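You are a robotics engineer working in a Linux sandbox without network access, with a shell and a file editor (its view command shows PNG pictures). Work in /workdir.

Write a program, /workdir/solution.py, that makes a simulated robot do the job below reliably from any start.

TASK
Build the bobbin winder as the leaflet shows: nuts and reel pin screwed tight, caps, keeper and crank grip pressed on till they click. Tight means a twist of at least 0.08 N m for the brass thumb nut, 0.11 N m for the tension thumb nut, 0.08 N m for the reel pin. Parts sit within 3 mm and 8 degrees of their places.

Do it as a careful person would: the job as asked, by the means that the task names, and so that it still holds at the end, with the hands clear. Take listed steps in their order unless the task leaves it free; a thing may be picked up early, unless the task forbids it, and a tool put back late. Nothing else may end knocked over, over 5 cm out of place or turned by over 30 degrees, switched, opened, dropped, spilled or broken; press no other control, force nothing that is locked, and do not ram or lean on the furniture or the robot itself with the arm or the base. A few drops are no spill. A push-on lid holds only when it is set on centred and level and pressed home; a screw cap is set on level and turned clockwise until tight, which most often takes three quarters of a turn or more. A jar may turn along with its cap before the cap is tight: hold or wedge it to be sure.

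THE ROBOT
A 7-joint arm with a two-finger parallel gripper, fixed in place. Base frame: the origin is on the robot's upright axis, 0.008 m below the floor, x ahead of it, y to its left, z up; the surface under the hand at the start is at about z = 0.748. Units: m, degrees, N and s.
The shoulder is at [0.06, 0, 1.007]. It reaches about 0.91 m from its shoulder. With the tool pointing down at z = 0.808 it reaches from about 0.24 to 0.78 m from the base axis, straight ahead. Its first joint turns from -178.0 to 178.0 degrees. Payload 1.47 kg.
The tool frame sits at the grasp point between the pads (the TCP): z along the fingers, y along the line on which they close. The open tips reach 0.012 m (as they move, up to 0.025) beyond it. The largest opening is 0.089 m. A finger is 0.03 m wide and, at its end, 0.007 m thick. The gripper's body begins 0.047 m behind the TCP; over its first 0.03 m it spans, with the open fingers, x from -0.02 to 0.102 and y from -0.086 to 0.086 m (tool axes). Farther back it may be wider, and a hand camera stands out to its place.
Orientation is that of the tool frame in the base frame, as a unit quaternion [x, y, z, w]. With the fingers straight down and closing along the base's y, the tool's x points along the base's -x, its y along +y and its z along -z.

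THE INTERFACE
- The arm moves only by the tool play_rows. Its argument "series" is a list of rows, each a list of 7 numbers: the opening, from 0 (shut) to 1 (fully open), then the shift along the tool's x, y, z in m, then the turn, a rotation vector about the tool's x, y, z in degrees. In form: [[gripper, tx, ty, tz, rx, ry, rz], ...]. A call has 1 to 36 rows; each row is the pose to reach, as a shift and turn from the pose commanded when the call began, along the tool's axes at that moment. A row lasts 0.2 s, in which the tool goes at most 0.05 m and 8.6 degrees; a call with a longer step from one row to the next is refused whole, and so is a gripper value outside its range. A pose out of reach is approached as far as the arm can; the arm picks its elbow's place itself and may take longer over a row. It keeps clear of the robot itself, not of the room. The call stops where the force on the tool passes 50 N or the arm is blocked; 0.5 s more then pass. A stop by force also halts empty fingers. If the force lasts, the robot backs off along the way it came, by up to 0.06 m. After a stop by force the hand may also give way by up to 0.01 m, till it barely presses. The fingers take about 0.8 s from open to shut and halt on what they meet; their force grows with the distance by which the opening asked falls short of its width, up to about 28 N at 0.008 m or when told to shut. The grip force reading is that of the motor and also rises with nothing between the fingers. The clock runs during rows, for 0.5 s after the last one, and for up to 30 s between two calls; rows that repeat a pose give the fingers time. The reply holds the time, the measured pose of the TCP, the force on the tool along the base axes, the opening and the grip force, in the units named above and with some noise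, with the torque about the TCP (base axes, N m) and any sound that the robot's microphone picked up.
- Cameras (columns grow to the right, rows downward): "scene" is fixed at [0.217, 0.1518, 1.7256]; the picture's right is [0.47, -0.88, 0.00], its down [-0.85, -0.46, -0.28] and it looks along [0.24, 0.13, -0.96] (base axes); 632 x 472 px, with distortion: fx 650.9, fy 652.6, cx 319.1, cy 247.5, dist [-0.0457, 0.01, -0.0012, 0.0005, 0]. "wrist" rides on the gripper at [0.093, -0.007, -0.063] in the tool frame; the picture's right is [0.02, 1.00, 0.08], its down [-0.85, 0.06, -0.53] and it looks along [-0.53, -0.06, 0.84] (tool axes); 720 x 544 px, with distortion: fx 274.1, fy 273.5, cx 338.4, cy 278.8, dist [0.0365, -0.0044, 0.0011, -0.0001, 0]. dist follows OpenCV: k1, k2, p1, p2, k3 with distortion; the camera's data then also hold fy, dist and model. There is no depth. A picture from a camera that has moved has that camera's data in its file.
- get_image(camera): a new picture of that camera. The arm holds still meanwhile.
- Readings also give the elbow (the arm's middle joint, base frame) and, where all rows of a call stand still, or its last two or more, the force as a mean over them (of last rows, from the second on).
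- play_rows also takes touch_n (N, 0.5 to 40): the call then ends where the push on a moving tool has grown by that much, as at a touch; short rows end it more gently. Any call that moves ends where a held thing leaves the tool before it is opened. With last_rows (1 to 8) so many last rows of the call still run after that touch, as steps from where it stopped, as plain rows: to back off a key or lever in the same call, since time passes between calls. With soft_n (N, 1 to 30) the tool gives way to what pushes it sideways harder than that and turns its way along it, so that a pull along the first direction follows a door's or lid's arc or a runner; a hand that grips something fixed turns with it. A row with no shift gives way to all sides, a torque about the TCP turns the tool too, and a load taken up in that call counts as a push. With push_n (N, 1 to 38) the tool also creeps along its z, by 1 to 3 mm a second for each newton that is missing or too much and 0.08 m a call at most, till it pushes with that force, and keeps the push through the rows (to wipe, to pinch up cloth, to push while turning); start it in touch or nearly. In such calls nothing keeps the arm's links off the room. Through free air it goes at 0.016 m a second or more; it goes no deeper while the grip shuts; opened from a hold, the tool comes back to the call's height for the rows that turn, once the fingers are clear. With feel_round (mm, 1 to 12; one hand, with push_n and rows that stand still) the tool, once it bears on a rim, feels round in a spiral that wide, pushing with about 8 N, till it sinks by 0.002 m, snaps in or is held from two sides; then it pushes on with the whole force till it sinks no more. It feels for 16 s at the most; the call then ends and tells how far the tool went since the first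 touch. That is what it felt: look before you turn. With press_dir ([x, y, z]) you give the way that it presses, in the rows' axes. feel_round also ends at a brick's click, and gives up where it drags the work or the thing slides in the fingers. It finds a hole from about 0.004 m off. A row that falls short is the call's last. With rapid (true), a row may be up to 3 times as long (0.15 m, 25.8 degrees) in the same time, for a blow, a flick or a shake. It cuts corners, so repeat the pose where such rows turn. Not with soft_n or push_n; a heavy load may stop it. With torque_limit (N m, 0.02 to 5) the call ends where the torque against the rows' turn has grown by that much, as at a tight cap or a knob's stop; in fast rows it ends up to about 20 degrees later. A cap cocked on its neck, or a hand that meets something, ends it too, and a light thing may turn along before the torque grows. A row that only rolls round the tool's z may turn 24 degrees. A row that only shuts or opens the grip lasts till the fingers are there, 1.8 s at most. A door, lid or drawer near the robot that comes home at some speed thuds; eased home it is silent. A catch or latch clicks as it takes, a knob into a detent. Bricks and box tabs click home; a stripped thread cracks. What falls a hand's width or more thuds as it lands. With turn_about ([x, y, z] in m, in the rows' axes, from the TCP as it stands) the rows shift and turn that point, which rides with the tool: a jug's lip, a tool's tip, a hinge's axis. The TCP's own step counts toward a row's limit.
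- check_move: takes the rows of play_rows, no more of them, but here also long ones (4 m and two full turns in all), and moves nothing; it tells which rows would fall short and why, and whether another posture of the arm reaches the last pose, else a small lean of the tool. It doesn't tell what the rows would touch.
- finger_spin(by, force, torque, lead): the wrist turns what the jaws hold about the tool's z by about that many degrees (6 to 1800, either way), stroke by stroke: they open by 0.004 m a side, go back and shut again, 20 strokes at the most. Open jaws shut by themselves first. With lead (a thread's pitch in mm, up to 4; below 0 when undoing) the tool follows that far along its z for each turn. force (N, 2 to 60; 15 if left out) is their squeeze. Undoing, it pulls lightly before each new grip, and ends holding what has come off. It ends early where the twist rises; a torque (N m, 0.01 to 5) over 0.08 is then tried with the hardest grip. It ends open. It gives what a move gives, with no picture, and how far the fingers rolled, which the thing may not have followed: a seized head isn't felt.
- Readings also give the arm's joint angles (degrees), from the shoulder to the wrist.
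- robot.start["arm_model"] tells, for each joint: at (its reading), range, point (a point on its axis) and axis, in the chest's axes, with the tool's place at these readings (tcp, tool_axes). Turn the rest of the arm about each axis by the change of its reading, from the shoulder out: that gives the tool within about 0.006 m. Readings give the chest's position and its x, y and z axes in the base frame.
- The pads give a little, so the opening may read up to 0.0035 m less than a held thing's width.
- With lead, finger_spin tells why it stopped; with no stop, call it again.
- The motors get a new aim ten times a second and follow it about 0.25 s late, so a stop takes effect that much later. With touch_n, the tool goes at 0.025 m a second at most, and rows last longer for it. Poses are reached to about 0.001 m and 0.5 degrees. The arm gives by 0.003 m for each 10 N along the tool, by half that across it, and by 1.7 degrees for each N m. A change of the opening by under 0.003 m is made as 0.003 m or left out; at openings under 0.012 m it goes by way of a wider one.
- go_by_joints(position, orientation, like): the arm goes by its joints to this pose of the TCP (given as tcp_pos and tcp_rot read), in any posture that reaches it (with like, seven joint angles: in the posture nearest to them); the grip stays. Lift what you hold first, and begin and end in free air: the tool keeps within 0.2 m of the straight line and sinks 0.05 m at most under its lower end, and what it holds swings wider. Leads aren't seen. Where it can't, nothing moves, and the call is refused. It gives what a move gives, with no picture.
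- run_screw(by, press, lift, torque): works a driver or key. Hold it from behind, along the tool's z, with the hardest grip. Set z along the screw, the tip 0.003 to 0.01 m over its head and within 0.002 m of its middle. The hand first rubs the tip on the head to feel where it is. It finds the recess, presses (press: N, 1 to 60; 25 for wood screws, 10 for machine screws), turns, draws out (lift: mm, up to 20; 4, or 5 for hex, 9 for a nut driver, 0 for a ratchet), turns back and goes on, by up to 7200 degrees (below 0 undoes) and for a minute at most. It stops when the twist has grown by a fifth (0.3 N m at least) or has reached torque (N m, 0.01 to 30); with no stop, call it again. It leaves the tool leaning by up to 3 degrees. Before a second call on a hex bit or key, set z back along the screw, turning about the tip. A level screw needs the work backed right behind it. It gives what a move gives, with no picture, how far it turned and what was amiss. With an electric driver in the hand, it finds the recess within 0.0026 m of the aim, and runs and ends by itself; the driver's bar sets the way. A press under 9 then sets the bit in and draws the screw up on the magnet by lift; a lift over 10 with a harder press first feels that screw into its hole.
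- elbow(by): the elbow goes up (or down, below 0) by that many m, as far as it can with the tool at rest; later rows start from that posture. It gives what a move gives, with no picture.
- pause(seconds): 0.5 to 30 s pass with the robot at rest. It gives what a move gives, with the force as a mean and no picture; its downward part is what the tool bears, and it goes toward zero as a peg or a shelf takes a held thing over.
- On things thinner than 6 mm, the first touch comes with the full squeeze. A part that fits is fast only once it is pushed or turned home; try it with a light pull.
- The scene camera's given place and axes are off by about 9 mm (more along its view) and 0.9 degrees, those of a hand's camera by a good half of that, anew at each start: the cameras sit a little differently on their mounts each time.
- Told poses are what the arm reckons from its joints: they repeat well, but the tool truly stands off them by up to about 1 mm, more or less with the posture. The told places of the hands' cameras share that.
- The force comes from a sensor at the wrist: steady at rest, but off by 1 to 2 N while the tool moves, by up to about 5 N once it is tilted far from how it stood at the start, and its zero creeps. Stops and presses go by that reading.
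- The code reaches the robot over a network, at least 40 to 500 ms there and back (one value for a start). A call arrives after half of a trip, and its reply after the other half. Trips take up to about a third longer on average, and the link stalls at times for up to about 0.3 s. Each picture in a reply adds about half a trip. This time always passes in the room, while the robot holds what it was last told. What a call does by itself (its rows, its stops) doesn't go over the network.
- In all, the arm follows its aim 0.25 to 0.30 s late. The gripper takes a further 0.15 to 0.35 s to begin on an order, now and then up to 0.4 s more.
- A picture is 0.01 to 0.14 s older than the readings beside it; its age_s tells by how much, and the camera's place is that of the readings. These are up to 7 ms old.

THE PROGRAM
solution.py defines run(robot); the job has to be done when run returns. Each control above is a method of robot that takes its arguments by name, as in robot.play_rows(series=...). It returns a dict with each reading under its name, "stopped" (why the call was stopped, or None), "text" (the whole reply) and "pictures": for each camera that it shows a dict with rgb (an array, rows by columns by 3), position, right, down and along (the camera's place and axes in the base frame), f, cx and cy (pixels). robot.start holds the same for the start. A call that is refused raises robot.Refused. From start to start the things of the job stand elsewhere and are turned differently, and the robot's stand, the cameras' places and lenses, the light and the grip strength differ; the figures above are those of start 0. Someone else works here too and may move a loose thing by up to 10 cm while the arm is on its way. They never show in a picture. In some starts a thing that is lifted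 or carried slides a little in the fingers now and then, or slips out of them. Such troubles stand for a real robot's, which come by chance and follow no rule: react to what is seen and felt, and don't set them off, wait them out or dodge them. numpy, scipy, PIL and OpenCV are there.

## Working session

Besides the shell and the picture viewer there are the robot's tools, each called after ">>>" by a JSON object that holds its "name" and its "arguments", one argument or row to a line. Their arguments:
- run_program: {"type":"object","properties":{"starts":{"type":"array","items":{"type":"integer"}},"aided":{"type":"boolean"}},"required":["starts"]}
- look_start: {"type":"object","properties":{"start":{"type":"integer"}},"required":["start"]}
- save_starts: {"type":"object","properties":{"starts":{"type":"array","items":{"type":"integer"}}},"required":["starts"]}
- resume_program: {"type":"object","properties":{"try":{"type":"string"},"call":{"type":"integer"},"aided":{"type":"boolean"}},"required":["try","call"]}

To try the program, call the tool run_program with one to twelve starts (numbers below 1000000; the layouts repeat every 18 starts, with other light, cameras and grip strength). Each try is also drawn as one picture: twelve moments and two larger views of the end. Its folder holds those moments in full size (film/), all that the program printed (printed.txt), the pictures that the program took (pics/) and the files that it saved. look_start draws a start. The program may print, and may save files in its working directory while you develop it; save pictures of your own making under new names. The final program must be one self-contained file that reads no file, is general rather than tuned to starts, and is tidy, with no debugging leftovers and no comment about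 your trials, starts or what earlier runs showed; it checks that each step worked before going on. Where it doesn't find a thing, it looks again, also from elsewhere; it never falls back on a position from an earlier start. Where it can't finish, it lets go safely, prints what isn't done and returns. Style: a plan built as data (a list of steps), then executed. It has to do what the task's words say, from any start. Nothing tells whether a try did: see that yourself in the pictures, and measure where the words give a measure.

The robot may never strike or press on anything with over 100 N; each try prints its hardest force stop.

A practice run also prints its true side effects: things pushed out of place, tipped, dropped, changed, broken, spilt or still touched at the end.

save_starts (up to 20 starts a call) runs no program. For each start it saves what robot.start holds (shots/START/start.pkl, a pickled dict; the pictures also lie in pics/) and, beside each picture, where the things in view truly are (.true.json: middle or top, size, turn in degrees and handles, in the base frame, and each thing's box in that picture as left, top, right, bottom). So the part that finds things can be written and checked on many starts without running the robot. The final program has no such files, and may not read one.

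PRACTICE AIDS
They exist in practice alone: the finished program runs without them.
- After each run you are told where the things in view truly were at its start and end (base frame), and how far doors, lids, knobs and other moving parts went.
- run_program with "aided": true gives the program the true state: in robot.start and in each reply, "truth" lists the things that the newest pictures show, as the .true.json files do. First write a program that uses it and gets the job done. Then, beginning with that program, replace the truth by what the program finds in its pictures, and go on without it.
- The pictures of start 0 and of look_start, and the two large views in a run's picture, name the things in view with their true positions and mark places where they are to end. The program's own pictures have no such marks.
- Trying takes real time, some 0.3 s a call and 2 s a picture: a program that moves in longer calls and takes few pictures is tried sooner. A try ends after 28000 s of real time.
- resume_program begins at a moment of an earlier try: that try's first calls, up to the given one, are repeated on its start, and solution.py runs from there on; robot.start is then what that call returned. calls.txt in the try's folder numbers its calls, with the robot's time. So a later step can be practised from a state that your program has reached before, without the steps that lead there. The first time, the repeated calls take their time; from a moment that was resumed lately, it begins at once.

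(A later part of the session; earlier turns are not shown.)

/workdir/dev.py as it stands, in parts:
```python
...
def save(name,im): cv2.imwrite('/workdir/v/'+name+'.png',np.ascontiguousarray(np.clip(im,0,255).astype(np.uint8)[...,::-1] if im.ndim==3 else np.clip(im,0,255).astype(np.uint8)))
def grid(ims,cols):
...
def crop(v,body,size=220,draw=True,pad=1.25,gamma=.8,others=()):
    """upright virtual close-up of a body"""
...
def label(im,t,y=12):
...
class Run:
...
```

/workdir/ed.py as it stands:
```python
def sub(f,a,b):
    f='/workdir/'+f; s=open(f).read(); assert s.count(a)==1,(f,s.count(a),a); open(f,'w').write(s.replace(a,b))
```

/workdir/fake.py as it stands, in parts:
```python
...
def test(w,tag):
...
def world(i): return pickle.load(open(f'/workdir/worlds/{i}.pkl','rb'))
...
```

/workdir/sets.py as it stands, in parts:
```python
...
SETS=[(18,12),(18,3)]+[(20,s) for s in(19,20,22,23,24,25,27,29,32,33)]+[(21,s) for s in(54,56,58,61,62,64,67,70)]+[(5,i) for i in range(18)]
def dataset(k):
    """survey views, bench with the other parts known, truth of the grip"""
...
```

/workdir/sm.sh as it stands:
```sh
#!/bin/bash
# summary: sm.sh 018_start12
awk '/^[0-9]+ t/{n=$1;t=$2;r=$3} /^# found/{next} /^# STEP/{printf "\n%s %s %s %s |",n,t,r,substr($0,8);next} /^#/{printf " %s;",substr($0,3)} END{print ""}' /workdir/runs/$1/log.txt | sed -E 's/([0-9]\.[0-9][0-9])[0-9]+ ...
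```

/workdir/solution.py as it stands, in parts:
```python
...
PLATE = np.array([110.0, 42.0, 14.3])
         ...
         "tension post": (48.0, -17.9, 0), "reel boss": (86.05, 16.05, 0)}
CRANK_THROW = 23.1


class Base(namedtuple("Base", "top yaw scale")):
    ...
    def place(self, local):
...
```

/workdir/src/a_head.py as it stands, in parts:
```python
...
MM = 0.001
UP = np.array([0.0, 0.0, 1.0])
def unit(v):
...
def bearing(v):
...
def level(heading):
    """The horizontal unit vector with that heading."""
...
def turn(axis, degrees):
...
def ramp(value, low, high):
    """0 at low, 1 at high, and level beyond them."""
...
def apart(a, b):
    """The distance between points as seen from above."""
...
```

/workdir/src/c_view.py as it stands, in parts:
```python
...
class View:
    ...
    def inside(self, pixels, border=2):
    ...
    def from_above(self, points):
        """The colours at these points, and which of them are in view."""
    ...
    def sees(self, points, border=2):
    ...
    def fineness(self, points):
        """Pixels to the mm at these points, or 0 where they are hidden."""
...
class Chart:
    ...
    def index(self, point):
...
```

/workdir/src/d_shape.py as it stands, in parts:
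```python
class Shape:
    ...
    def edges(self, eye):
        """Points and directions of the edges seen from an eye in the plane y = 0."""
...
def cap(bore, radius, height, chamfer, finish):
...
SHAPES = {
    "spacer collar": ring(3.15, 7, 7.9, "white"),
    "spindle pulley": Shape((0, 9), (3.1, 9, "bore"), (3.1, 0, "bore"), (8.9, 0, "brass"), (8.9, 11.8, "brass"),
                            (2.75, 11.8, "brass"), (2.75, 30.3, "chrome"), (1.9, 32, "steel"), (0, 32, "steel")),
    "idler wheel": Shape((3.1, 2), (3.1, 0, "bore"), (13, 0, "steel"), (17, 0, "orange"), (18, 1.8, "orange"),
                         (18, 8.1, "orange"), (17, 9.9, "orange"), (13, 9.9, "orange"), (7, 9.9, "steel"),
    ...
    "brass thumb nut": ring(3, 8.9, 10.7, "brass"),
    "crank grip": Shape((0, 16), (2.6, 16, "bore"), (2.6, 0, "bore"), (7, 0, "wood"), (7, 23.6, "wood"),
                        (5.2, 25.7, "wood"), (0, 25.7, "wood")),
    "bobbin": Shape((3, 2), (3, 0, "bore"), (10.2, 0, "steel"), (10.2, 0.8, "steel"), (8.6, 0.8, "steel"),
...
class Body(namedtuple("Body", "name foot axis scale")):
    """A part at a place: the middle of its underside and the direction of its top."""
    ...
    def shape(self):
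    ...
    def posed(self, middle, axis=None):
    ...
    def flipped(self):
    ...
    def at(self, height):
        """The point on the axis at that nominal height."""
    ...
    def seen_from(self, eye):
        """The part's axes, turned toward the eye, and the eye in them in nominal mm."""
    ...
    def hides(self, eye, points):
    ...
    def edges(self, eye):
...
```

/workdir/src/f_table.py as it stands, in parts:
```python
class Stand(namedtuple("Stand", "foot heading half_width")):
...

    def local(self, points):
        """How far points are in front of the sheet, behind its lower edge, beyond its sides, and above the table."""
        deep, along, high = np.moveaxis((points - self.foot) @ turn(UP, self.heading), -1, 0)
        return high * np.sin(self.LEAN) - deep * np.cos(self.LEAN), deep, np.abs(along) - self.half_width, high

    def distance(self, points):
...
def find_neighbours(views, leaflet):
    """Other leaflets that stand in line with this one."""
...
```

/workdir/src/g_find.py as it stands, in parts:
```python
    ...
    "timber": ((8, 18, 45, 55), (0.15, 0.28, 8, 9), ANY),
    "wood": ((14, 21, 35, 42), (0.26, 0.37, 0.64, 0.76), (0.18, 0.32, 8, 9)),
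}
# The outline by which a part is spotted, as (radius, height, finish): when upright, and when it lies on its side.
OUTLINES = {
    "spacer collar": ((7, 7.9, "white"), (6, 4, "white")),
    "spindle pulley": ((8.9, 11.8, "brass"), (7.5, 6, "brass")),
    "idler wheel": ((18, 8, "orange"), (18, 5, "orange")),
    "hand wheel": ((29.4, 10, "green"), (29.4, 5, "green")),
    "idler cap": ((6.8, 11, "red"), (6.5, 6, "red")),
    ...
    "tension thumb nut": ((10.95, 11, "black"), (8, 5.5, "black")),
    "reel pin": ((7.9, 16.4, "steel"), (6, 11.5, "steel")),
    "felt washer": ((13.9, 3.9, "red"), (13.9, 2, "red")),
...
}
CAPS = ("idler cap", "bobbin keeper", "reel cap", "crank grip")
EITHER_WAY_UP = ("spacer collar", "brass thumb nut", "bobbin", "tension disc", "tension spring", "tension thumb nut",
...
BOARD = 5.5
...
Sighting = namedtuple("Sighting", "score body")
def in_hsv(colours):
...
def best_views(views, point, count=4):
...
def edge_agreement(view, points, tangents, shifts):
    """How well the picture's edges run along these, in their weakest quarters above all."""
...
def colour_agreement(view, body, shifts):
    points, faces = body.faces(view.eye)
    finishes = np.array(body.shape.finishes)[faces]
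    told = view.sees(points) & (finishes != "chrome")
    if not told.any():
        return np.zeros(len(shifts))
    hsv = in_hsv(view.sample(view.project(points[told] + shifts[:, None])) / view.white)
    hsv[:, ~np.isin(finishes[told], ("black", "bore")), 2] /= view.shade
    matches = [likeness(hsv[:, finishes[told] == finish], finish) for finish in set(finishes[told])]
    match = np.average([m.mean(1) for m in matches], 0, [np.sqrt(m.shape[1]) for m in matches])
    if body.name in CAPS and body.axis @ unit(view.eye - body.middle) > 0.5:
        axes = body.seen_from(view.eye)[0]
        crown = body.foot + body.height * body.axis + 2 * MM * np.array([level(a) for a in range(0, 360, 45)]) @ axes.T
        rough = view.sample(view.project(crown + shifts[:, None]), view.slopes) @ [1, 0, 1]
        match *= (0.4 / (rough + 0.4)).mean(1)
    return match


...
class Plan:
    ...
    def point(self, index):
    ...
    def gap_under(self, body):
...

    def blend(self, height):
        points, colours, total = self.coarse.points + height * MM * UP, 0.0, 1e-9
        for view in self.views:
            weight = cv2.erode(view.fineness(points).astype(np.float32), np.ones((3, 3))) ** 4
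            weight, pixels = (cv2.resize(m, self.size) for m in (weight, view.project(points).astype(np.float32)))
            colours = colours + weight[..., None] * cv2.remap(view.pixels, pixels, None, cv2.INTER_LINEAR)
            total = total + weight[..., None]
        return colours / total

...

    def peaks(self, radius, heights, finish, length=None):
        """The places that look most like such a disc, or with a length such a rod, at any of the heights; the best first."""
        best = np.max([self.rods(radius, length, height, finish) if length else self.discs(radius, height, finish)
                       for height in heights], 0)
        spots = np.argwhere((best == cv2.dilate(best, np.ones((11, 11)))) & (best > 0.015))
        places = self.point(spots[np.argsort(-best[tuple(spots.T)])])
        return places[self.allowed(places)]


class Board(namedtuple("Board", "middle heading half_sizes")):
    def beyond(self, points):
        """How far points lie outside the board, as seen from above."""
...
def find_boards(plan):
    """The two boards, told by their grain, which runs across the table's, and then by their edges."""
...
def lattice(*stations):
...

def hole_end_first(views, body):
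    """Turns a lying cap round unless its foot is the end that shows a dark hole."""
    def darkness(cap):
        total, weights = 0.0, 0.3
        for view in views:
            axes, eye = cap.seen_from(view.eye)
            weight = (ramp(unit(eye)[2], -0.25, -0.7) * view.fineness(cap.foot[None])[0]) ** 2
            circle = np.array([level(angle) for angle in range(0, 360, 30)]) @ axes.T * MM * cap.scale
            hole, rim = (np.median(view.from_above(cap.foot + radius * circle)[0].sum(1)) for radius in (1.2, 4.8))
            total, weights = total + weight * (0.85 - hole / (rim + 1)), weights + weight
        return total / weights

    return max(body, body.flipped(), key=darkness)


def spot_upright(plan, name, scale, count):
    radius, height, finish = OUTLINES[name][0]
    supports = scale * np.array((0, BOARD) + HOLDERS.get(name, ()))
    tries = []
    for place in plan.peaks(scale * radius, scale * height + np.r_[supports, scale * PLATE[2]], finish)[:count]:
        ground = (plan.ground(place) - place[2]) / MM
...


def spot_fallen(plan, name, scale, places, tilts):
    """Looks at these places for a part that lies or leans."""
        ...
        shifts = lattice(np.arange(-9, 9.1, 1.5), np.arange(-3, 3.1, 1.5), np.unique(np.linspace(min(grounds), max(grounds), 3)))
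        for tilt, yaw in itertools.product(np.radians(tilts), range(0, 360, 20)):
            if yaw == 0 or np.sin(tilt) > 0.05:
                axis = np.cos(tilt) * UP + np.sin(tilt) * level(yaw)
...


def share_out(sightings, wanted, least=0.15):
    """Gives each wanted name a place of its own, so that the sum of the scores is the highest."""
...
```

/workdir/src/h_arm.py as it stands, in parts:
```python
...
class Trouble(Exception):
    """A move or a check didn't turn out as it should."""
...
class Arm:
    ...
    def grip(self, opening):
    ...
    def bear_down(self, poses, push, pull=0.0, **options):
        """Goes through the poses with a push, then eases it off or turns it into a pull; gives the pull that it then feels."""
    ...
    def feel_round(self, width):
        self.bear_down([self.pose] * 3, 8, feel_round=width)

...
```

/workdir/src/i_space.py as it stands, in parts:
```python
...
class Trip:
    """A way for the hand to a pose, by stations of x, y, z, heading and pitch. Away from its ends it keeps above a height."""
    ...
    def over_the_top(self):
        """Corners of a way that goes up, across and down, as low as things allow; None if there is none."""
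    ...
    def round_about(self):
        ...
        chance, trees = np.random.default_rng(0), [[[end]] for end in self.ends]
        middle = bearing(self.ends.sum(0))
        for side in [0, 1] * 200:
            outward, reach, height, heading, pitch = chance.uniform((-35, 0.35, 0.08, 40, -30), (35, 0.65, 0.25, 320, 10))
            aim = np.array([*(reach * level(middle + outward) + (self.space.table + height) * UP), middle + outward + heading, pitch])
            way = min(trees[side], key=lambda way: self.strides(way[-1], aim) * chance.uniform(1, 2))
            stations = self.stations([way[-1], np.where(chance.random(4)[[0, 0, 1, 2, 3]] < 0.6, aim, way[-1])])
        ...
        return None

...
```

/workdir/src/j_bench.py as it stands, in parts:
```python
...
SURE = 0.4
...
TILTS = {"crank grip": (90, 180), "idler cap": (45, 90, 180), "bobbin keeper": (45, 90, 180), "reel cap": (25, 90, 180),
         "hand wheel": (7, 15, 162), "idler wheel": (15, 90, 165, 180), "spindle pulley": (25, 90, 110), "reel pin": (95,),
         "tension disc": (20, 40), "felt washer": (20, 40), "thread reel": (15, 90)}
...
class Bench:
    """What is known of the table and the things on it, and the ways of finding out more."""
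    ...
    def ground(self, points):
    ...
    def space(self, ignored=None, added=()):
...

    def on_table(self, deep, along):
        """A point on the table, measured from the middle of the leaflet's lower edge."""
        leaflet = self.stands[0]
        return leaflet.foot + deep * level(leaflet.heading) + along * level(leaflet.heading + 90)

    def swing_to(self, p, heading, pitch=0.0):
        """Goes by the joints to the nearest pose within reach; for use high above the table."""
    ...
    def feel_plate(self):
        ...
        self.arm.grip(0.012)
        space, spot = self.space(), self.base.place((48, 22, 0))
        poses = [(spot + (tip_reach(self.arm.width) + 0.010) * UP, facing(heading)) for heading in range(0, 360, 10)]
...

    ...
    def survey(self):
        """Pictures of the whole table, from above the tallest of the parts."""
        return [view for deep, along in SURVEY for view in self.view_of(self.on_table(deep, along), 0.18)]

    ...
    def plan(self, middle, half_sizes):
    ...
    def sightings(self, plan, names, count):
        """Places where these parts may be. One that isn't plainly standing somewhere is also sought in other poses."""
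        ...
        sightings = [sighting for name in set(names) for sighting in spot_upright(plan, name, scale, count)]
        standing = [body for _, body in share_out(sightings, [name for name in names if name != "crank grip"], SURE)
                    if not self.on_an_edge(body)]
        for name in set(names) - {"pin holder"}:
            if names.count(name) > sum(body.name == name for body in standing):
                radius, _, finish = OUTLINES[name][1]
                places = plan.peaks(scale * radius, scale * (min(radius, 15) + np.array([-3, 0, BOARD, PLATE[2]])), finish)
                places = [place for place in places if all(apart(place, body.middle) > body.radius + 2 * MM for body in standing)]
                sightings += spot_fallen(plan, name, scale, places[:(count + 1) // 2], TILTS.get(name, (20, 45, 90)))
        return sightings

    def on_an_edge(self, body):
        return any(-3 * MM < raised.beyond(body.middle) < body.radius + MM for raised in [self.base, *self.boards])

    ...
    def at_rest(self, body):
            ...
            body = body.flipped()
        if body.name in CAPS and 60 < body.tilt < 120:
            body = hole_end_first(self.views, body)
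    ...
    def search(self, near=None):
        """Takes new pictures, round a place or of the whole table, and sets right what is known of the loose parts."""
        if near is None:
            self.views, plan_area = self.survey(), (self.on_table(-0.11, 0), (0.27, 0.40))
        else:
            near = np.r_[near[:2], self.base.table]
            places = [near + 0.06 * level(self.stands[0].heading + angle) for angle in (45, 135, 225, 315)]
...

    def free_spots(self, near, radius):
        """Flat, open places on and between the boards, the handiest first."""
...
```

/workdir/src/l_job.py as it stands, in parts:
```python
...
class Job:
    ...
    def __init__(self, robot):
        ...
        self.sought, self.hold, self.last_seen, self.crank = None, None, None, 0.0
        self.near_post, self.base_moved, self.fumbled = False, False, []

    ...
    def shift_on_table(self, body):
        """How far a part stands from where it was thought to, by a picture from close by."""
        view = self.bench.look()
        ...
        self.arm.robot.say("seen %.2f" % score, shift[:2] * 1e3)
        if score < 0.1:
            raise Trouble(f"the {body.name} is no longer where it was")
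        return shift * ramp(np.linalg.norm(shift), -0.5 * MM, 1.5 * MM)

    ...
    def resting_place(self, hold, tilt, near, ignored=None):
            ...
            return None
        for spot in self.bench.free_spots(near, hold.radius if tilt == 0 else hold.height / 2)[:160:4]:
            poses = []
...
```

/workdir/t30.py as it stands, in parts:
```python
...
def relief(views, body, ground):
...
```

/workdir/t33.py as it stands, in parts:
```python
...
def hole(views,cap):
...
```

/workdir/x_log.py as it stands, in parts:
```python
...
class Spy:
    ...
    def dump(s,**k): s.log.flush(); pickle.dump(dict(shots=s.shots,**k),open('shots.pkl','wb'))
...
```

```bash
cd /workdir && cat > e1.py <<'E'
from ed import sub
import re
s=open('src/g_find.py').read()
a=s.index('def hole_end_first'); b=s.index('def spot_upright')
s=s[:a]+'''def signs_of_hole(views, cap):
    """Above 0 if the pictures show a dark hole in a cap's foot, below 0 if they show none, and 0 if they don't show it."""
    total, weights = 0.0, 0.1
    for view in views:
        axes, eye = cap.seen_from(view.eye)
        weight = (ramp(unit(eye)[2], -0.2, -0.7) * view.fineness(cap.foot[None])[0]) ** 2
        spots = cap.foot + lattice(np.linspace(-1.5, 1.5, 5), np.linspace(-1, 1, 5), [0]) @ axes.T
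        left, middle, right = (view.from_above(spots + side * MM * axes[:, 1])[0].sum(1) + 10 for side in (-4, 0, 4))
        total, weights = total + weight * (0.65 - (middle / np.minimum(left, right)).min()), weights + weight
    return total / weights


def signs_of_seam(views, grip):
    """How much the crank grip's wood changes its shade where its hole ends inside."""
    changes = [0.0]
    for view in best_views(views, grip.middle):
        arc = np.array([level(angle) for angle in range(-50, 51, 10)]) @ grip.seen_from(view.eye)[0].T * grip.radius
        below, above = (np.log(view.from_above(grip.at(height) + arc)[0] + 10) for height in (14.3, 17.7))
        changes.append(np.linalg.norm(above - below, axis=1).mean())
    return np.mean(changes)


def hole_end_first(views, cap):
    """Turns a cap round unless its foot is the end with the hole."""
    lying_grip = cap.name == "crank grip" and 45 < cap.tilt < 135
    return max(cap, cap.flipped(), key=lambda way: signs_of_hole(views, way) + (lying_grip and signs_of_seam(views, way)))


'''+s[b:]
open('src/g_find.py','w').write(s)
sub('src/g_find.py','''    def blend(self, height):''','''    def relief(self, body):
        """From 0 to 1, how clearly the views differ on the ground that a body would hide in some of them."""
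        views, points = best_views(self.views, body.middle), body.middle + lattice(*[np.arange(-24, 25, 1.5)] * 2, [0])
        points[:, 2] = self.ground(points)
        seen = sum(view.sees(points) for view in views) == len(views)
        hidden = sum(body.hides(view.eye, points) for view in views)
        never, at_times = seen & (hidden == 0), seen & (hidden > 0) & (hidden < len(views))
        if not (np.any(never) and np.any(at_times)):
            return 0.3
        shades = np.log(np.array([view.from_above(points)[0] for view in views]) + 10)
        spread = np.linalg.norm(np.ptp(shades - shades[:, never].mean(1, keepdims=True), axis=0), axis=-1)
        return ramp(np.median(spread[at_times]) - 1.5 * np.median(spread[never]), 0.0, 0.2)

    def blend(self, height):''')
sub('src/g_find.py','''    if body.name in CAPS and body.axis @ unit(view.eye - body.middle) > 0.5:''','''    if body.name in SMOOTH_CAPS and body.axis @ unit(view.eye - body.middle) > 0.5:''')
sub('src/g_find.py','''CAPS = ("idler cap", "bobbin keeper", "reel cap", "crank grip")''','''SMOOTH_CAPS = ("idler cap", "bobbin keeper", "reel cap")
CAPS = SMOOTH_CAPS + ("crank grip",)''')
sub('src/j_bench.py','''                radius, _, finish = OUTLINES[name][1]
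                places = plan.peaks(scale * radius, scale * (min(radius, 15) + np.array([-3, 0, BOARD, PLATE[2]])), finish)
                places = [place for place in places if all(apart(place, body.middle) > body.radius + 2 * MM for body in standing)]
                sightings += spot_fallen(plan, name, scale, places[:(count + 1) // 2], TILTS.get(name, (20, 45, 90)))
        return sightings
''','''                radius, _, finish = OUTLINES[name][1]
                heights = scale * (min(radius, 15) + np.array([-3, 0, BOARD, PLATE[2]]))
                for length in [None] + [scale * SHAPES[name].height] * (name == "crank grip"):
                    places = [place for place in plan.peaks(scale * radius, heights, finish, length)
                              if all(apart(place, body.middle) > body.radius + 2 * MM for body in standing)]
                    sightings += spot_fallen(plan, name, scale, places[:(count + 1) // 2], TILTS.get(name, (20, 45, 90)))
        return [Sighting(score * (0.3 + plan.relief(body) if body.name == "crank grip" else 1), body) for score, body in sightings]
''')
sub('src/j_bench.py','''        standing = [body for _, body in share_out(sightings, [name for name in names if name != "crank grip"], SURE)
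                    if not self.on_an_edge(body)]''','''        standing = [body for _, body in share_out(sightings, names, SURE)
                    if "wood" not in body.shape.finishes and not self.on_an_edge(body)]''')
sub('src/j_bench.py','''        if body.name in CAPS and 60 < body.tilt < 120:''','''        if body.name in CAPS:''')
E
python3 e1.py; cat > t34.py <<'E'
from sets import *
for k in range(len(SETS))[int(sys.argv[1])>0::2]:
    b,t=dataset(k); b.loose=[x for x in b.loose if x.name!='pin holder']; plan=b.plan(b.on_table(-.11,0),(.27,.4)); c=np.array(t['centre']); t0=time.time()
    S=b.sightings(plan,['crank grip','pin holder'],14); G=[s for s in S if s.body.name=='crank grip']
    T=max([s for s in G if apart(s.body.middle,c)<.012],key=lambda s:s[0],default=Sighting(0,None)); F=max([s for s in G if apart(s.body.middle,c)>.012],key=lambda s:s[0])
    H=max([s.score for s in S if s.body.name=='pin holder' and apart(s.body.middle,c)<.015],default=0)
    got=[s for s in share_out(S,['crank grip','pin holder'],.2) if s.body.name=='crank grip']
    print('%d:%.2f/%.2f h%.2f'%(SETS[k][1],T.score,F.score,H),T.body and 'd%.1f t%.0f'%(apart(T.body.middle,c)*1e3,T.body.tilt),'ok' if got and got[0].body is T.body else 'BAD','%.0fs'%(time.time()-t0))
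E
cat all.sh; H=50 ./all.sh t34.py
```

```text
#!/bin/bash
export OMP_NUM_THREADS=1 OPENBLAS_NUM_THREADS=1
python3 $1 0 1 2 3 4 5 6 7 8 > /tmp/o1 2>&1 & python3 $1 9 10 11 12 13 14 15 16 17 > /tmp/o2 2>&1; wait; cat /tmp/o1 /tmp/o2 | cut -c1-${W:-220} | head -${H:-60}
12:0.60/0.20 h0.13 d1.2 t93 ok 12s
19:0.59/0.23 h0.14 d1.5 t90 ok 11s
22:0.70/0.27 h0.14 d1.3 t90 ok 11s
24:0.59/0.12 h0.00 d1.2 t94 ok 12s
27:0.39/0.31 h0.13 d8.8 t89 ok 11s
32:0.63/0.15 h0.00 d1.2 t87 ok 12s
54:0.61/0.09 h0.10 d0.2 t89 ok 12s
58:0.51/0.20 h0.11 d0.2 t90 ok 12s
62:0.64/0.16 h0.13 d0.5 t89 ok 11s
67:0.63/0.12 h0.11 d0.3 t88 ok 12s
0:0.70/0.14 h0.12 d0.7 t87 ok 11s
2:0.80/0.34 h0.00 d0.3 t89 ok 11s
4:0.66/0.23 h0.11 d0.9 t87 ok 10s
6:0.62/0.23 h0.20 d0.9 t88 ok 11s
8:0.42/0.21 h0.12 d1.8 t91 ok 11s
10:0.73/0.43 h0.11 d0.4 t88 ok 11s
12:0.63/0.35 h0.15 d0.5 t88 ok 11s
14:0.74/0.16 h0.00 d0.2 t89 ok 10s
16:0.69/0.31 h0.00 d1.2 t90 ok 11s
3:0.77/0.18 h0.15 d0.5 t87 ok 12s
20:0.76/0.22 h0.00 d0.6 t89 ok 11s
23:0.63/0.10 h0.00 d0.6 t90 ok 12s
25:0.75/0.22 h0.07 d1.0 t88 ok 11s
29:0.43/0.17 h0.13 d1.0 t90 ok 11s
33:0.60/0.18 h0.00 d0.6 t92 ok 12s
56:0.62/0.10 h0.11 d0.4 t89 ok 12s
61:0.78/0.21 h0.00 d0.9 t88 ok 12s
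64:0.63/0.25 h0.10 d0.3 t91 ok 12s
70:0.67/0.24 h0.00 d0.6 t90 ok 11s
1:0.28/0.26 h0.12 d0.9 t88 ok 11s
3:0.79/0.12 h0.10 d0.6 t88 ok 11s
5:0.45/0.16 h0.12 d2.3 t89 ok 11s
7:0.76/0.31 h0.00 d0.9 t93 ok 11s
9:0.51/0.28 h0.19 d1.4 t90 ok 11s
11:0.48/0.19 h0.15 d0.8 t90 ok 11s
13:0.79/0.14 h0.14 d0.2 t91 ok 10s
15:0.71/0.30 h0.11 d0.5 t90 ok 11s
17:0.43/0.37 h0.14 d0.9 t95 ok 10s
```

```bash
cd /workdir && cat > e1.py <<'E'
from ed import sub
sub('src/d_shape.py','''(7, 0, "wood"), (7, 23.6, "wood"),
                        (5.2, 25.7, "wood"), (0, 25.7, "wood")),''','''(7, 0, "wood"), (7, 16, "wood"),
                        (7, 23.6, "solid wood"), (5.2, 25.7, "solid wood"), (0, 25.7, "solid wood")),''')
sub('src/g_find.py','''(0.18, 0.32, 8, 9)),
}''','''(0.18, 0.32, 8, 9)),
    "solid wood": ((14, 21, 35, 42), (0.20, 0.32, 0.64, 0.76), (0.15, 0.28, 8, 9)),
}''')
E
python3 e1.py;  H=50 ./all.sh t34.py | awk '{print $1,$3,$4,$5}' | paste - - - -
```

```text
12:0.49/0.19 d0.5 t89 ok	19:0.55/0.20 d1.5 t89 ok	22:0.58/0.30 d1.3 t90 ok	24:0.39/0.10 d1.3 t94 ok
27:0.33/0.31 d0.5 t87 ok	32:0.54/0.15 d1.3 t88 ok	54:0.56/0.08 d0.1 t88 ok	58:0.37/0.19 d0.7 t87 ok
62:0.59/0.17 d0.5 t89 ok	67:0.53/0.11 d0.3 t88 ok	0:0.61/0.15 d0.7 t87 ok	2:0.67/0.31 d0.2 t88 ok
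4:0.56/0.20 d0.9 t88 ok	6:0.56/0.22 d1.5 t88 ok	8:0.38/0.18 d1.8 t90 ok	10:0.61/0.39 d0.4 t87 ok
12:0.51/0.22 d0.5 t88 ok	14:0.64/0.19 d0.3 t89 ok	16:0.55/0.22 d1.2 t91 ok	3:0.64/0.21 d0.4 t89 ok
20:0.64/0.20 d0.6 t89 ok	23:0.57/0.09 d0.7 t89 ok	25:0.65/0.20 d1.0 t88 ok	29:0.38/0.15 d1.0 t89 ok
33:0.49/0.17 d0.6 t90 ok	56:0.51/0.08 d0.5 t90 ok	61:0.69/0.21 d0.8 t88 ok	64:0.51/0.16 d0.5 t89 ok
70:0.56/0.16 d0.6 t89 ok	1:0.25/0.23 d0.7 t88 ok	3:0.62/0.10 d0.5 t88 ok	5:0.38/0.20 d0.6 t89 ok
7:0.69/0.26 d0.2 t89 ok	9:0.44/0.25 d1.4 t90 ok	11:0.44/0.18 d0.8 t89 ok	13:0.73/0.12 d1.2 t87 ok
15:0.66/0.24 d0.5 t89 ok	17:0.37/0.32 d0.4 t87 ok		
```

```bash
cd /workdir && cat > e1.py <<'E'
from ed import sub
sub('src/j_bench.py','''(0.3 + plan.relief(body) if''','''(0.3 + 1.2 * plan.relief(body) if''')
s=open('src/j_bench.py').read()
a=s.index('    def free_spots')
s=s[:a]+'''    def free_spots(self, near, radius, pale):
        """Flat, open places on and between the boards, the handiest first. A pale part shows best on the winder's plate."""
        ends, ahead = [board.middle for board in self.boards], level(self.stands[0].heading)
        spots = (np.linspace(*ends, 30)[:, None] + np.outer(np.linspace(-0.11, 0.11, 15), ahead)).reshape(-1, 3)
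        room = np.min([self.base.beyond(spots), self.stands[0].distance(spots) - 0.02]
                      + [np.abs(board.beyond(spots)) + 0.004 for board in self.boards]
                      + [apart(spots, body.middle) - body.radius for body in self.loose]
                      + [apart(spots, place) - 0.010 for place in self.pedestals], 0) - radius
        spots[:, 2] = self.ground(spots)
        order = np.argsort(apart(spots, near) + 0.5 * np.abs(apart(spots, 0) - 0.5) + 0.3 * ramp(room, 0.04, 0.01))
        on_plate = [spot for spot in self.base.place(BARE_PLATE)
                    if pale and all(apart(spot, body.middle) > body.radius + 0.025 for body in self.loose)]
        return on_plate + list(spots[order][room[order] > 0.015][:160:4])
'''
open('src/j_bench.py','w').write(s)
sub('src/e_base.py','''CRANK_THROW = 23.1
''','''CRANK_THROW = 23.1
BARE_PLATE = [(48, 22, 0), (88, -22, 0)]
''')
sub('src/j_bench.py','self.base.place((48, 22, 0))','self.base.place(BARE_PLATE[0])')
sub('src/l_job.py','''        for spot in self.bench.free_spots(near, hold.radius if tilt == 0 else hold.height / 2)[:160:4]:''','''        for spot in self.bench.free_spots(near, hold.height / 2 if tilt else hold.radius, hold.name == "crank grip" and not tilt):''')
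sub('src/j_bench.py','''        if near is None:
            self.boards = find_boards(plan)
            self.stands[1:] = find_neighbours(self.views, self.stands[0]) or self.stands[1:]
''','''        if not self.boards:
            self.boards = find_boards(plan)
            self.stands[1:] = find_neighbours(self.views, self.stands[0]) or self.stands[1:]
''')
sub('src/h_arm.py','self.bear_down([self.pose] * 3, 8, feel_round=width)','self.bear_down([self.pose] * 3, 6, feel_round=width)')
E
python3 e1.py; cat fake.py t24.py; ls t2*.py
```

```text
"""planning-only harness: python3 fake.py LAYOUT..."""
from dev import *
START=pickle.load(open('/workdir/shots/0/start.pkl','rb'))
class Fake:
    class Refused(Exception): pass
    def __init__(s,verbose=False): s.start=START; s.chain=Chain(START); s.p=np.array(START['tcp_pos']); s.R=Rot.from_quat(START['tcp_rot']).as_matrix(); s.w=FULL_WIDTH; s.rows=0; s.verbose=verbose
    def reply(s):
        q,_=s.chain.inverse(s.p,s.R)
        return dict(tcp_pos=s.p,tcp_rot=Rot.from_matrix(s.R).as_quat(),ft_force=[0,0,0],wrist_torque=[0,0,0],gripper_width=s.w,**{'joint angles':q[0]})
    def play_rows(s,series,**k):
        r=np.array(series[-1]); s.rows+=len(series)+4; s.p=s.p+s.R@r[1:4]; s.R=s.R@Rot.from_rotvec(r[4:],degrees=True).as_matrix(); s.w=r[0]*FULL_WIDTH; return s.reply()
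    def elbow(s,by): return s.reply()
    def say(s,*a):
        if s.verbose: print('   #',*a)
class Dry(Job):
    def __init__(s,w,verbose=False):
        Job.__init__(s,Fake(verbose)); b=s.bench; s.notes=[]
        b.base=Base(*w['base']); b.stands=[Stand(*t) for t in w['stands']]; b.boards=[Board(*t) for t in w['boards']]; b.loose=[Body(*t) for t in w['loose']]
        b.look=lambda: None; b.crank_heading=lambda views,wheel: w.get('crank',40.)
        b.built=list(w.get('built',[])); b.pedestals=list(w.get('pedestals',[]))
        r=s.arm.robot; r.p=b.on_table(-.2,0)+HIGH*UP; r.R=facing(b.stands[0].heading+60); s.arm.note(r.reply())
    def locate(s,name):
        bodies=[b for b in s.bench.loose if b.name==name]
        if not bodies: raise Trouble('lost')
        return min(bodies,key=lambda body: body.tilt + apart(body.foot, s.bench.base.top))
    def check_hold(s): pass
    def shift_on_table(s,body): return np.zeros(3)
    def grips(s,body): s.arm.grip(grip_width(body)); return True
    def take(s,body,grasp):
        p=heading_and_pitch(grasp.pose[1])[1]
        if abs(p)>1 or body.tilt: s.notes.append('%s t%.0f p%.0f'%(body.name.split()[-1],body.tilt,p))
        Job.take(s,body,grasp)
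    def set_down(s,pose,body): Job.set_down(s,pose,body); s.bench.loose.append(body); s.bench.missing.remove(body.name); s.notes.append('>%.0f'%body.tilt)
    def dry(s,step):
        h=s.fetch(step); pose=s.pose_on_post(step,s.hold,h); R=pose[1]
        s.travel(s.bench.space(),(s.target(step,step.entry+14).foot-R@s.hold.foot,R)); s.arm.move(*pose)
        s.let_go_on_post(step); s.bench.built.append((step.part,s.local(step,step.seat)))
        if step.part=='hand wheel': s.bench.built.append(("crank pin", POSTS["wheel post"] + CRANK_THROW * level(0) + 17.7 * UP))
def test(w,tag):
    j=Dry(w); t=time.time(); bad=0
    for step in STEPS:
        try: j.dry(step)
        except Trouble as e:
            import traceback; bad+=1
            j.notes.append('**FAIL %s: %s @%s'%(step.part,e,'/'.join(f.name for f in traceback.extract_tb(e.__traceback__)[2:-1]))); j.hold=None
            r=j.arm.robot; b=j.bench; r.p=b.on_table(-.2,0)+HIGH*UP; r.R=facing(b.stands[0].heading+60); j.arm.note(r.reply())
    print(tag,'%.0fs'%(time.time()-t),j.arm.robot.rows,' '.join(j.notes),flush=True); return bad
def world(i): return pickle.load(open(f'/workdir/worlds/{i}.pkl','rb'))
if __name__=='__main__':
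    for i in sys.argv[1:]: test(world(int(i)),i)
from fake import *
n=bad=0
for i in map(int,sys.argv[1:]):
    rng=np.random.default_rng(i+100*int(os.environ.get('SEED',0)))
    j=Dry(world(i)); b=j.bench; st=b.stands[0]; f=lambda x:((x-st.foot)@turn(UP,st.heading)*1e3).round()
    for step in STEPS:
        body=j.locate(step.part)
        for _ in range(100):
            m=body.middle+rng.uniform(.05,.1)*level(rng.uniform(0,360)); d,a,_=f(m); r=body.radius if body.tilt<60 else .014
            if -350<d<135-r*1e3 and -340<a<295 and min(s.distance(m) for s in b.stands)>r+.01 and b.base.beyond(m)>r+.01 and min(abs(x.beyond(m)) for x in b.boards)>r and all(apart(m,o.middle)>r+o.radius+.01 for o in b.loose if o is not body): break
        else: m=body.middle
        m[2]=b.ground(m[None])[0]+(body.radius if body.tilt>60 else body.height/2)
        new=body.posed(m,level(rng.uniform(0,360)) if body.tilt>60 else UP); b.loose=[o for o in b.loose if o is not body]+[new]
        n+=1; t=time.time(); j.notes=[]
        try: j.dry(step)
        except Trouble as e:
            bad+=1; print(i,step.part,f(m),'r%.2f'%apart(m,0),'ax%.0f'%wrap(bearing(new.axis)-st.heading),str(e)[:22],j.notes[:3]); j.hold=None; b.loose=[o for o in b.loose if o is not new]
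            r=j.arm.robot; r.p=b.on_table(-.2,0)+HIGH*UP; r.R=facing(b.stands[0].heading+60); j.arm.note(r.reply())
        if time.time()-t>15: print('slow',i,step.part,time.time()-t)
print(bad,'of',n)
t2.py
t20.py
t21.py
t22.py
t23.py
t24.py
t25.py
t26.py
t27.py
t28.py
t29.py
```

```bash
cd /workdir && cat > e1.py <<'E'
from ed import sub
sub('src/l_job.py','''        if score < 0.1:
            raise Trouble(f"the {body.name} is no longer where it was")
        return shift * ramp(np.linalg.norm(shift), -0.5 * MM, 1.5 * MM)''','''        self.doubted = score < 0.1 and not self.doubted
        if self.doubted:
            raise Trouble(f"the {body.name} is no longer where it was")
        return shift * ramp(np.linalg.norm(shift), -0.5 * MM, 1.5 * MM) * (score > 0.1)''')
sub('src/l_job.py','''        self.near_post, self.base_moved, self.fumbled = False, False, []''','''        self.near_post, self.base_moved, self.doubted, self.fumbled = False, False, False, []''')
sub('src/l_job.py','''"""How far a part stands from where it was thought to, by a picture from close by."""''','''"""How far a part stands from where it was thought to. One that doesn't show in the hand's shade is sought once more."""''')
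E
python3 e1.py; cat > t35.py <<'E'
from fake import *
stats=[]
_w=Trip.waypoints
def w(s):
    t=time.time(); top=s.over_the_top(); r=_w(s)
    if len(s.boxes[1]) and r:
        P=np.array([p for p,R in r]); st=s.space.stands[0]; L=(P-st.foot)@turn(UP,st.heading); out=np.maximum(-.355-L[:,0],L[:,1]-.3)
        stats.append((top is None,(P[:,2].max()-s.space.table)*1e3,(out.max()-max(out[0],out[-1],-.04))*1e3,len(r),time.time()-t))
    return r
Trip.waypoints=w
for i in sys.argv[1:]: test(world(int(i)),i)
S=np.array(stats,float); R=S[S[:,0]>0]; T=S[S[:,0]==0]
print('top',len(T),T.mean(0)[1:],T.max(0)[1:]); print('rrt',len(R),R.mean(0)[1:],R.max(0)[1:])
E
W=200 ./all.sh t35.py
```

```text
0 13s 1979 nut t0 p20 grip t87 p20 >0
1 13s 2058 cap t0 p20 grip t90 p20 >0
2 10s 2070 collar t43 p10 >0 cap t0 p20 grip t89 p20 >0
3 12s 2034 grip t88 p20 >0 pin t0 p-10 cap t34 p0 >0
4 14s 2266 wheel t0 p-60 >0 grip t85 p20 >0 nut t0 p-60
5 13s 1979 grip t92 p-60 >0 keeper t0 p-10
6 14s 2121 grip t91 p-60 >90 grip t90 p20 >0 bobbin t0 p-20 cap t0 p-10
7 12s 1998 grip t87 p20 >0 pin t0 p-30 reel t0 p20
8 11s 2185 collar t0 p-10 collar t0 p10 grip t90 p20 >0 nut t42 p0 >0 cap t0 p-40
top 174 [100.95 -84.39  12.8    0.03] [229.94   0.    34.     0.26]
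rrt 11 [180.79  -0.98  28.73   0.41] [221.47 100.5   67.     0.82]
9 12s 2017 grip t90 p20 >0
10 13s 2130 collar t0 p10 wheel t0 p-10 cap t0 p10 grip t88 p10 >90 grip t90 p20 >0
11 13s 2207 collar t42 p0 >0 wheel t6 p0 >0 grip t91 p20 >0 nut t0 p-30
12 12s 2081 grip t88 p0 >90 grip t90 p20 >0
13 12s 2237 collar t0 p-20 collar t0 p-50 grip t87 p0 >90 grip t90 p20 >0
14 12s 2074 collar t0 p10 cap t0 p-10 grip t89 p20 >0 cap t0 p10
15 12s 2044 grip t85 p20 >0
16 12s 1973 wheel t0 p-50 grip t90 p-60 >0
17 11s 2161 cap t0 p10 grip t95 p0 >90 grip t90 p20 >0 cap t0 p-50
top 179 [100.34 -84.45  13.68   0.04] [246.53   0.    39.     0.42]
rrt 7 [150.74 -40.6   27.     0.34] [224.9   68.82  40.     0.52]
```

```bash
cd /workdir && cat > e1.py <<'E'
from ed import sub
sub('src/i_space.py','''        middle = bearing(self.ends.sum(0))
        for side in [0, 1] * 200:
            outward, reach, height, heading, pitch = chance.uniform((-35, 0.35, 0.08, 40, -30), (35, 0.65, 0.25, 320, 10))
            aim = np.array([*(reach * level(middle + outward) + (self.space.table + height) * UP), middle + outward + heading, pitch])
''','''        leaflet = self.space.stands[0]
        alongs = np.sort((self.ends[:, :3] - leaflet.foot) @ level(leaflet.heading + 90))
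        for side, scope in zip([0, 1] * 200, np.linspace(0.02, 0.3, 400)):
            right, left = np.clip(alongs + [-scope, scope], -0.26, 0.26)
            deep, along, rise, heading, pitch = chance.uniform((-0.31, right, 0, 40, -30), (-0.05, left, 0.6 * scope, 320, 10))
            place = leaflet.place(deep, along) + (0.08 + rise) * UP
            aim = np.array([*place, bearing(place) + heading, pitch])
''')
sub('src/f_table.py','''    def local(self, points):''','''    def place(self, deep, along):
        """A point on the table, so far behind and left of the middle of the lower edge."""
        return self.foot + deep * level(self.heading) + along * level(self.heading + 90)

    def local(self, points):''')
sub('src/j_bench.py','''    def on_table(self, deep, along):
        """A point on the table, measured from the middle of the leaflet's lower edge."""
        leaflet = self.stands[0]
        return leaflet.foot + deep * level(leaflet.heading) + along * level(leaflet.heading + 90)

''','')
s=open('src/j_bench.py').read().replace('self.on_table(','self.stands[0].place('); open('src/j_bench.py','w').write(s)
E
python3 e1.py; echo "Bench.on_table=lambda b,d,a:b.stands[0].place(d,a)" >> dev.py; W=200 ./all.sh t35.py | grep -E "FAIL|top|rrt|Error"; ./all.sh t24.py
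```

```text
top 174 [100.95 -84.39  12.8    0.03] [229.94   0.    34.     0.25]
rrt 11 [ 97.65 -43.71  29.82   0.9 ] [136.21   0.    51.     3.01]
top 179 [100.34 -84.45  13.68   0.04] [246.53   0.    39.     0.43]
rrt 7 [106.73 -49.75  23.43   0.62] [153.     0.    32.     1.25]
0 brass thumb nut [114. 249.   6.] r0.82 ax-42 the hand can't get at  []
1 idler cap [104. 292.   6.] r0.83 ax-46 the hand can't get at  []
6 crank grip [116. 271.   7.] r0.80 ax-125 the hand can't get at  []
3 of 171
13 spacer collar [ 36. 227.   4.] r0.88 ax1 the hand can't get at  []
15 idler wheel [114. 249.   7.] r0.75 ax0 the hand can't get at  []
2 of 171
```

```bash
cd /workdir
cat > t32.py <<'E'
from sets import *
r=Run(21,67); ims=[]; last=None
for k,x in enumerate(r.d['shots']):
    t=next((t for t in x['truth'] if t['name']=='reel pin'),None)
    if not t: continue
    c=np.array(t['centre']); v=r.view(k); key=(t.get('yaw'),t.get('tilt'))
    if key!=last: print(k,c*1e3,key,t['size']); last=key
    if v.fineness(c[None])[0]>1.0 and len(ims)<8 and key[1]>10: ims.append(label(crop(v,Body('reel pin',c,UP,1).posed(c),250,draw=False,pad=1.3),'%d %s'%(k,key[1])))
if ims: save('a',grid(ims,4))
print(r.n,[ (x[0],np.round(x[1],3)) for x in r.d['states'][0]['loose'] if 'pin' in x[0]])
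E
python3 t32.py | head; ./sm.sh 021_start67 | tail -1 | cut -c1-500; grep -i "reel pin" runs/021_start67/*.txt | grep -v log.txt | cut -c1-200 | head -5; ls runs/021_start67 runs/021_start67/film
```

```text
343 [('spindle pulley', array([0.6 , 0.43, 0.74])), ('reel pin', array([0.63, 0.06, 0.74]))]
692 t1648 r2439 reel pin | TROUBLE the reel pin was not found; TROUBLE the reel pin was not found; TROUBLE the reel pin was not found; TROUBLE the reel pin was not found; TROUBLE the reel pin was not found; TROUBLE the reel pin was not found;
runs/021_start67/printed.txt:reel pin: the reel pin was not found
runs/021_start67/printed.txt:reel pin: the reel pin was not found
runs/021_start67/printed.txt:reel pin: the reel pin was not found
runs/021_start67/printed.txt:reel pin: the reel pin was not found
runs/021_start67/printed.txt:reel pin: the reel pin was not found
runs/021_start67:
calls.txt
film
film.png
log.txt
pics
printed.txt
shots.pkl
solution.py

runs/021_start67/film:
00_0s.png
01_52s.png
02_128s.png
03_244s.png
04_396s.png
05_619s.png
06_905s.png
07_1122s.png
08_1394s.png
09_1818s.png
10_2249s.png
11_2645s.png
```

```bash
cd /workdir && cat > t32.py <<'E'
from sets import *
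r=Run(21,67); b=Bench(None); b.base,b.stands=r.base,r.stands; b.boards=[Board(*x) for x in r.d['boards']]; b.loose=r.loose; b.built=r.d['built']
print([ (x.name,x.middle*1e3) for x in r.loose], r.d['missing'])
b.views=r.views(r.n-22,r.n)
plan=b.plan(np.array([.6,.06,0]),(.15,.15)); im=plan.blend(8); save('a',cv2.resize(im*1.3,None,fx=2.5,fy=2.5,interpolation=cv2.INTER_CUBIC))
E
python3 t32.py | head
```

```text
[('felt washer', array([565.67,  -4.73, 746.45])), ('thread reel', array([746.85, -18.98, 755.11])), ('reel cap', array([580.53, 140.57, 737.27]))] ['reel pin']
```

View /workdir/v/a.png

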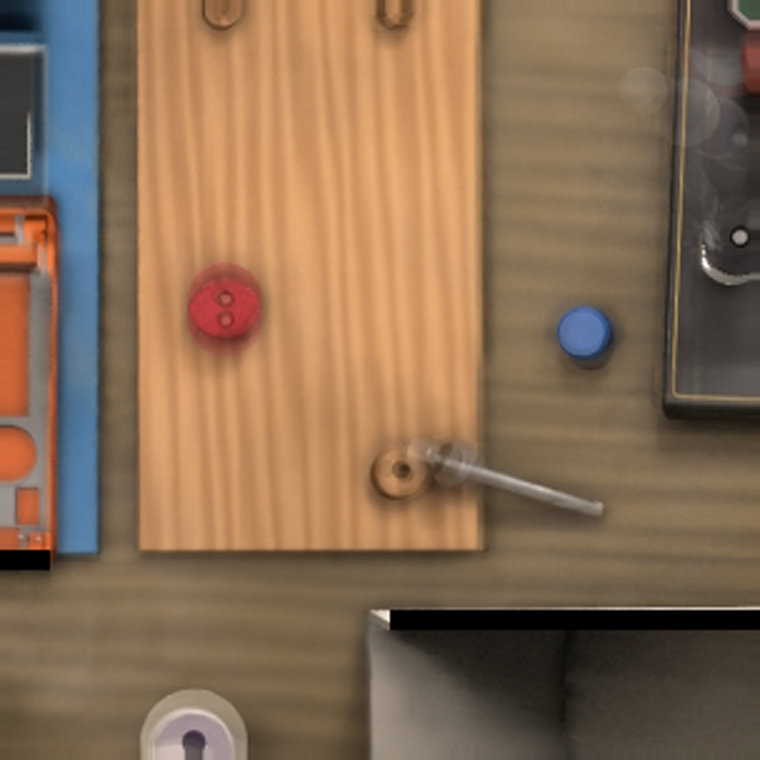

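```bash
cd /workdir && cat > e1.py <<'E'
from ed import sub
sub('src/g_find.py','''((7.9, 16.4, "steel"), (6, 11.5, "steel")),''','''((7.9, 16.4, "steel"), (3, 46.4, "steel")),''')
sub('src/g_find.py','''range(0, 360, 20)):
            if yaw == 0''','''range(0, 360, 5 if name == "reel pin" else 20)):
            if yaw == 0''')
sub('src/g_find.py','''SMOOTH_CAPS = (''','''# The lengths of the parts that look like rods when they lie.
RODS = {"crank grip": (25.7,), "reel pin": (60,), "thread reel": (46.8,)}
SMOOTH_CAPS = (''')
sub('src/j_bench.py','''                for length in [None] + [scale * SHAPES[name].height] * (name == "crank grip"):
                    places = [place for place in plan.peaks(scale * radius, heights, finish, length)''','''                for length in (0,) + RODS.get(name, ()):
                    places = [place for place in plan.peaks(scale * radius, heights, finish, scale * length)''')
sub('src/g_find.py','def peaks(self, radius, heights, finish, length=None):','def peaks(self, radius, heights, finish, length=0):')
sub('src/j_bench.py','"reel pin": (95,)','"reel pin": (90, 95, 101)')
E
python3 e1.py; cat > t32.py <<'E'
from sets import *
r=Run(21,67); b=Bench(None); b.base,b.stands=r.base,r.stands; b.boards=[Board(*x) for x in r.d['boards']]; b.loose=r.loose; b.built=r.d['built']
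b.views=r.views(r.n-15,r.n-1); t=time.time()
plan=b.plan(b.on_table(-.11,0),(.27,.4)); S=sorted(b.sightings(plan,['reel pin'],6),key=lambda s:-s.score)[:4]
for s,B in S: print('%.2f'%s,B.middle*1e3,B.tilt,bearing(B.axis))
print(time.time()-t); B=S[0].body; pickle.dump(tuple(B),open('/tmp/pin.pkl','wb'))
save('a',grid([crop(v,B,250,pad=1.1) for v in best_views(b.views,B.middle)],4))
E
python3 t32.py | head
```

```text
0.12 [386.13 -98.54 741.35] 100.54957279330365 -179.10493051911732
0.11 [574.92 -78.4  740.63] 87.11654632136033 -0.4577859239158065
0.11 [ 536.88 -134.67  739.56] 90.49760167745171 75.60648073239808
0.10 [386.23 -95.63 741.45] 100.16921679818547 174.65351615596208
11.34858226776123
```

View /workdir/v/a.png

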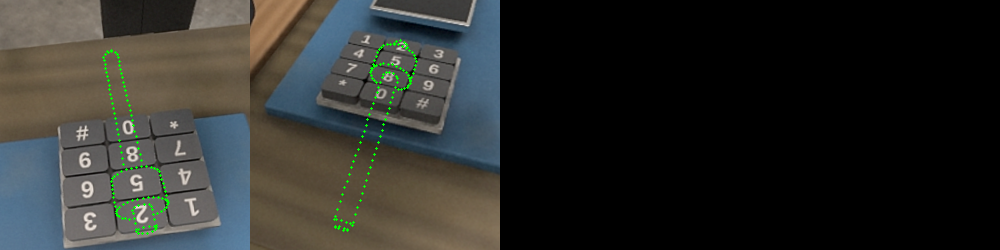

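```bash
cd /workdir && cat > t32.py <<'E'
from sets import *
r=Run(21,67); b=Bench(None); b.base,b.stands=r.base,r.stands; b.boards=[Board(*x) for x in r.d['boards']]; b.loose=r.loose; b.built=r.d['built']
b.views=r.views(r.n-22,r.n-1); t=time.time(); sc=b.base.scale
P=b.plan(np.array([.6,.06,0]),(.15,.15)).point((487/2.5,535/2.5))
plan=b.plan(b.on_table(-.11,0),(.27,.4))
for f in('steel','grey'): print((apart(plan.peaks(sc*3,sc*(3+np.array([-3,0,BOARD,14])),f,60*sc)[:10],P)*1e3).round())
S=sorted(spot_fallen(plan,'reel pin',sc,[P],TILTS['reel pin']),key=lambda s:-s.score)
for s,B in S: print('%.2f'%s,B.middle*1e3,B.tilt,bearing(B.axis),plan.gap_under(B))
B=S[0].body; pickle.dump(tuple(B),open('/tmp/pin.pkl','wb'))
for v in best_views(b.views,B.middle):
    p,tn=B.edges(v.eye); print(edge_agreement(v,p,tn,np.zeros((1,3))),colour_agreement(v,B,np.zeros((1,3))),in_hsv(v.from_above(np.array([B.at(h) for h in(3,11,30,60)]))[0]/v.white).ravel())
save('a',grid([crop(v,B,250,pad=1.1,draw=i<2) for i,v in enumerate(best_views(b.views,B.middle))],4))
E
python3 t32.py | head -20
```

```text
[250. 274. 108. 204. 224. 248. 255. 280. 275. 270.]
[250. 247. 282. 260. 274. 204. 108. 263. 224. 270.]
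0.13 [643.22 117.49 741.11] 99.65494704644753 74.19731925010248 0.0001250713805851511
0.10 [640.55 108.47 740.96] 100.69145269791451 73.65194427511341 -0.00010128327093306133
0.03 [641.68 115.58 737.46] 92.93994163096718 70.72272543714685 -0.006209488610348535
0.03 [641.53 115.22 737.49] 91.51474166399713 72.5740339114199 -0.006752036937975214
[0.19] [0.41] [229.7    0.05   1.48 236.53   0.03   1.07 238.66   0.01   0.83  55.14   0.01   0.61]
[0.14] [0.83] [75.32  0.01  0.54 32.95  0.04  0.44 58.17  0.05  0.48 22.66  0.38  0.14]
[0.21] [0.77] [ 28.93   0.32   0.45 -22.7    0.02   0.62  45.23   0.01   0.59  37.01   0.08   0.59]
[0.18] [0.79] [19.66  0.02  0.56 69.76  0.02  0.48 68.17  0.01  0.57 32.29  0.04  0.51]
```

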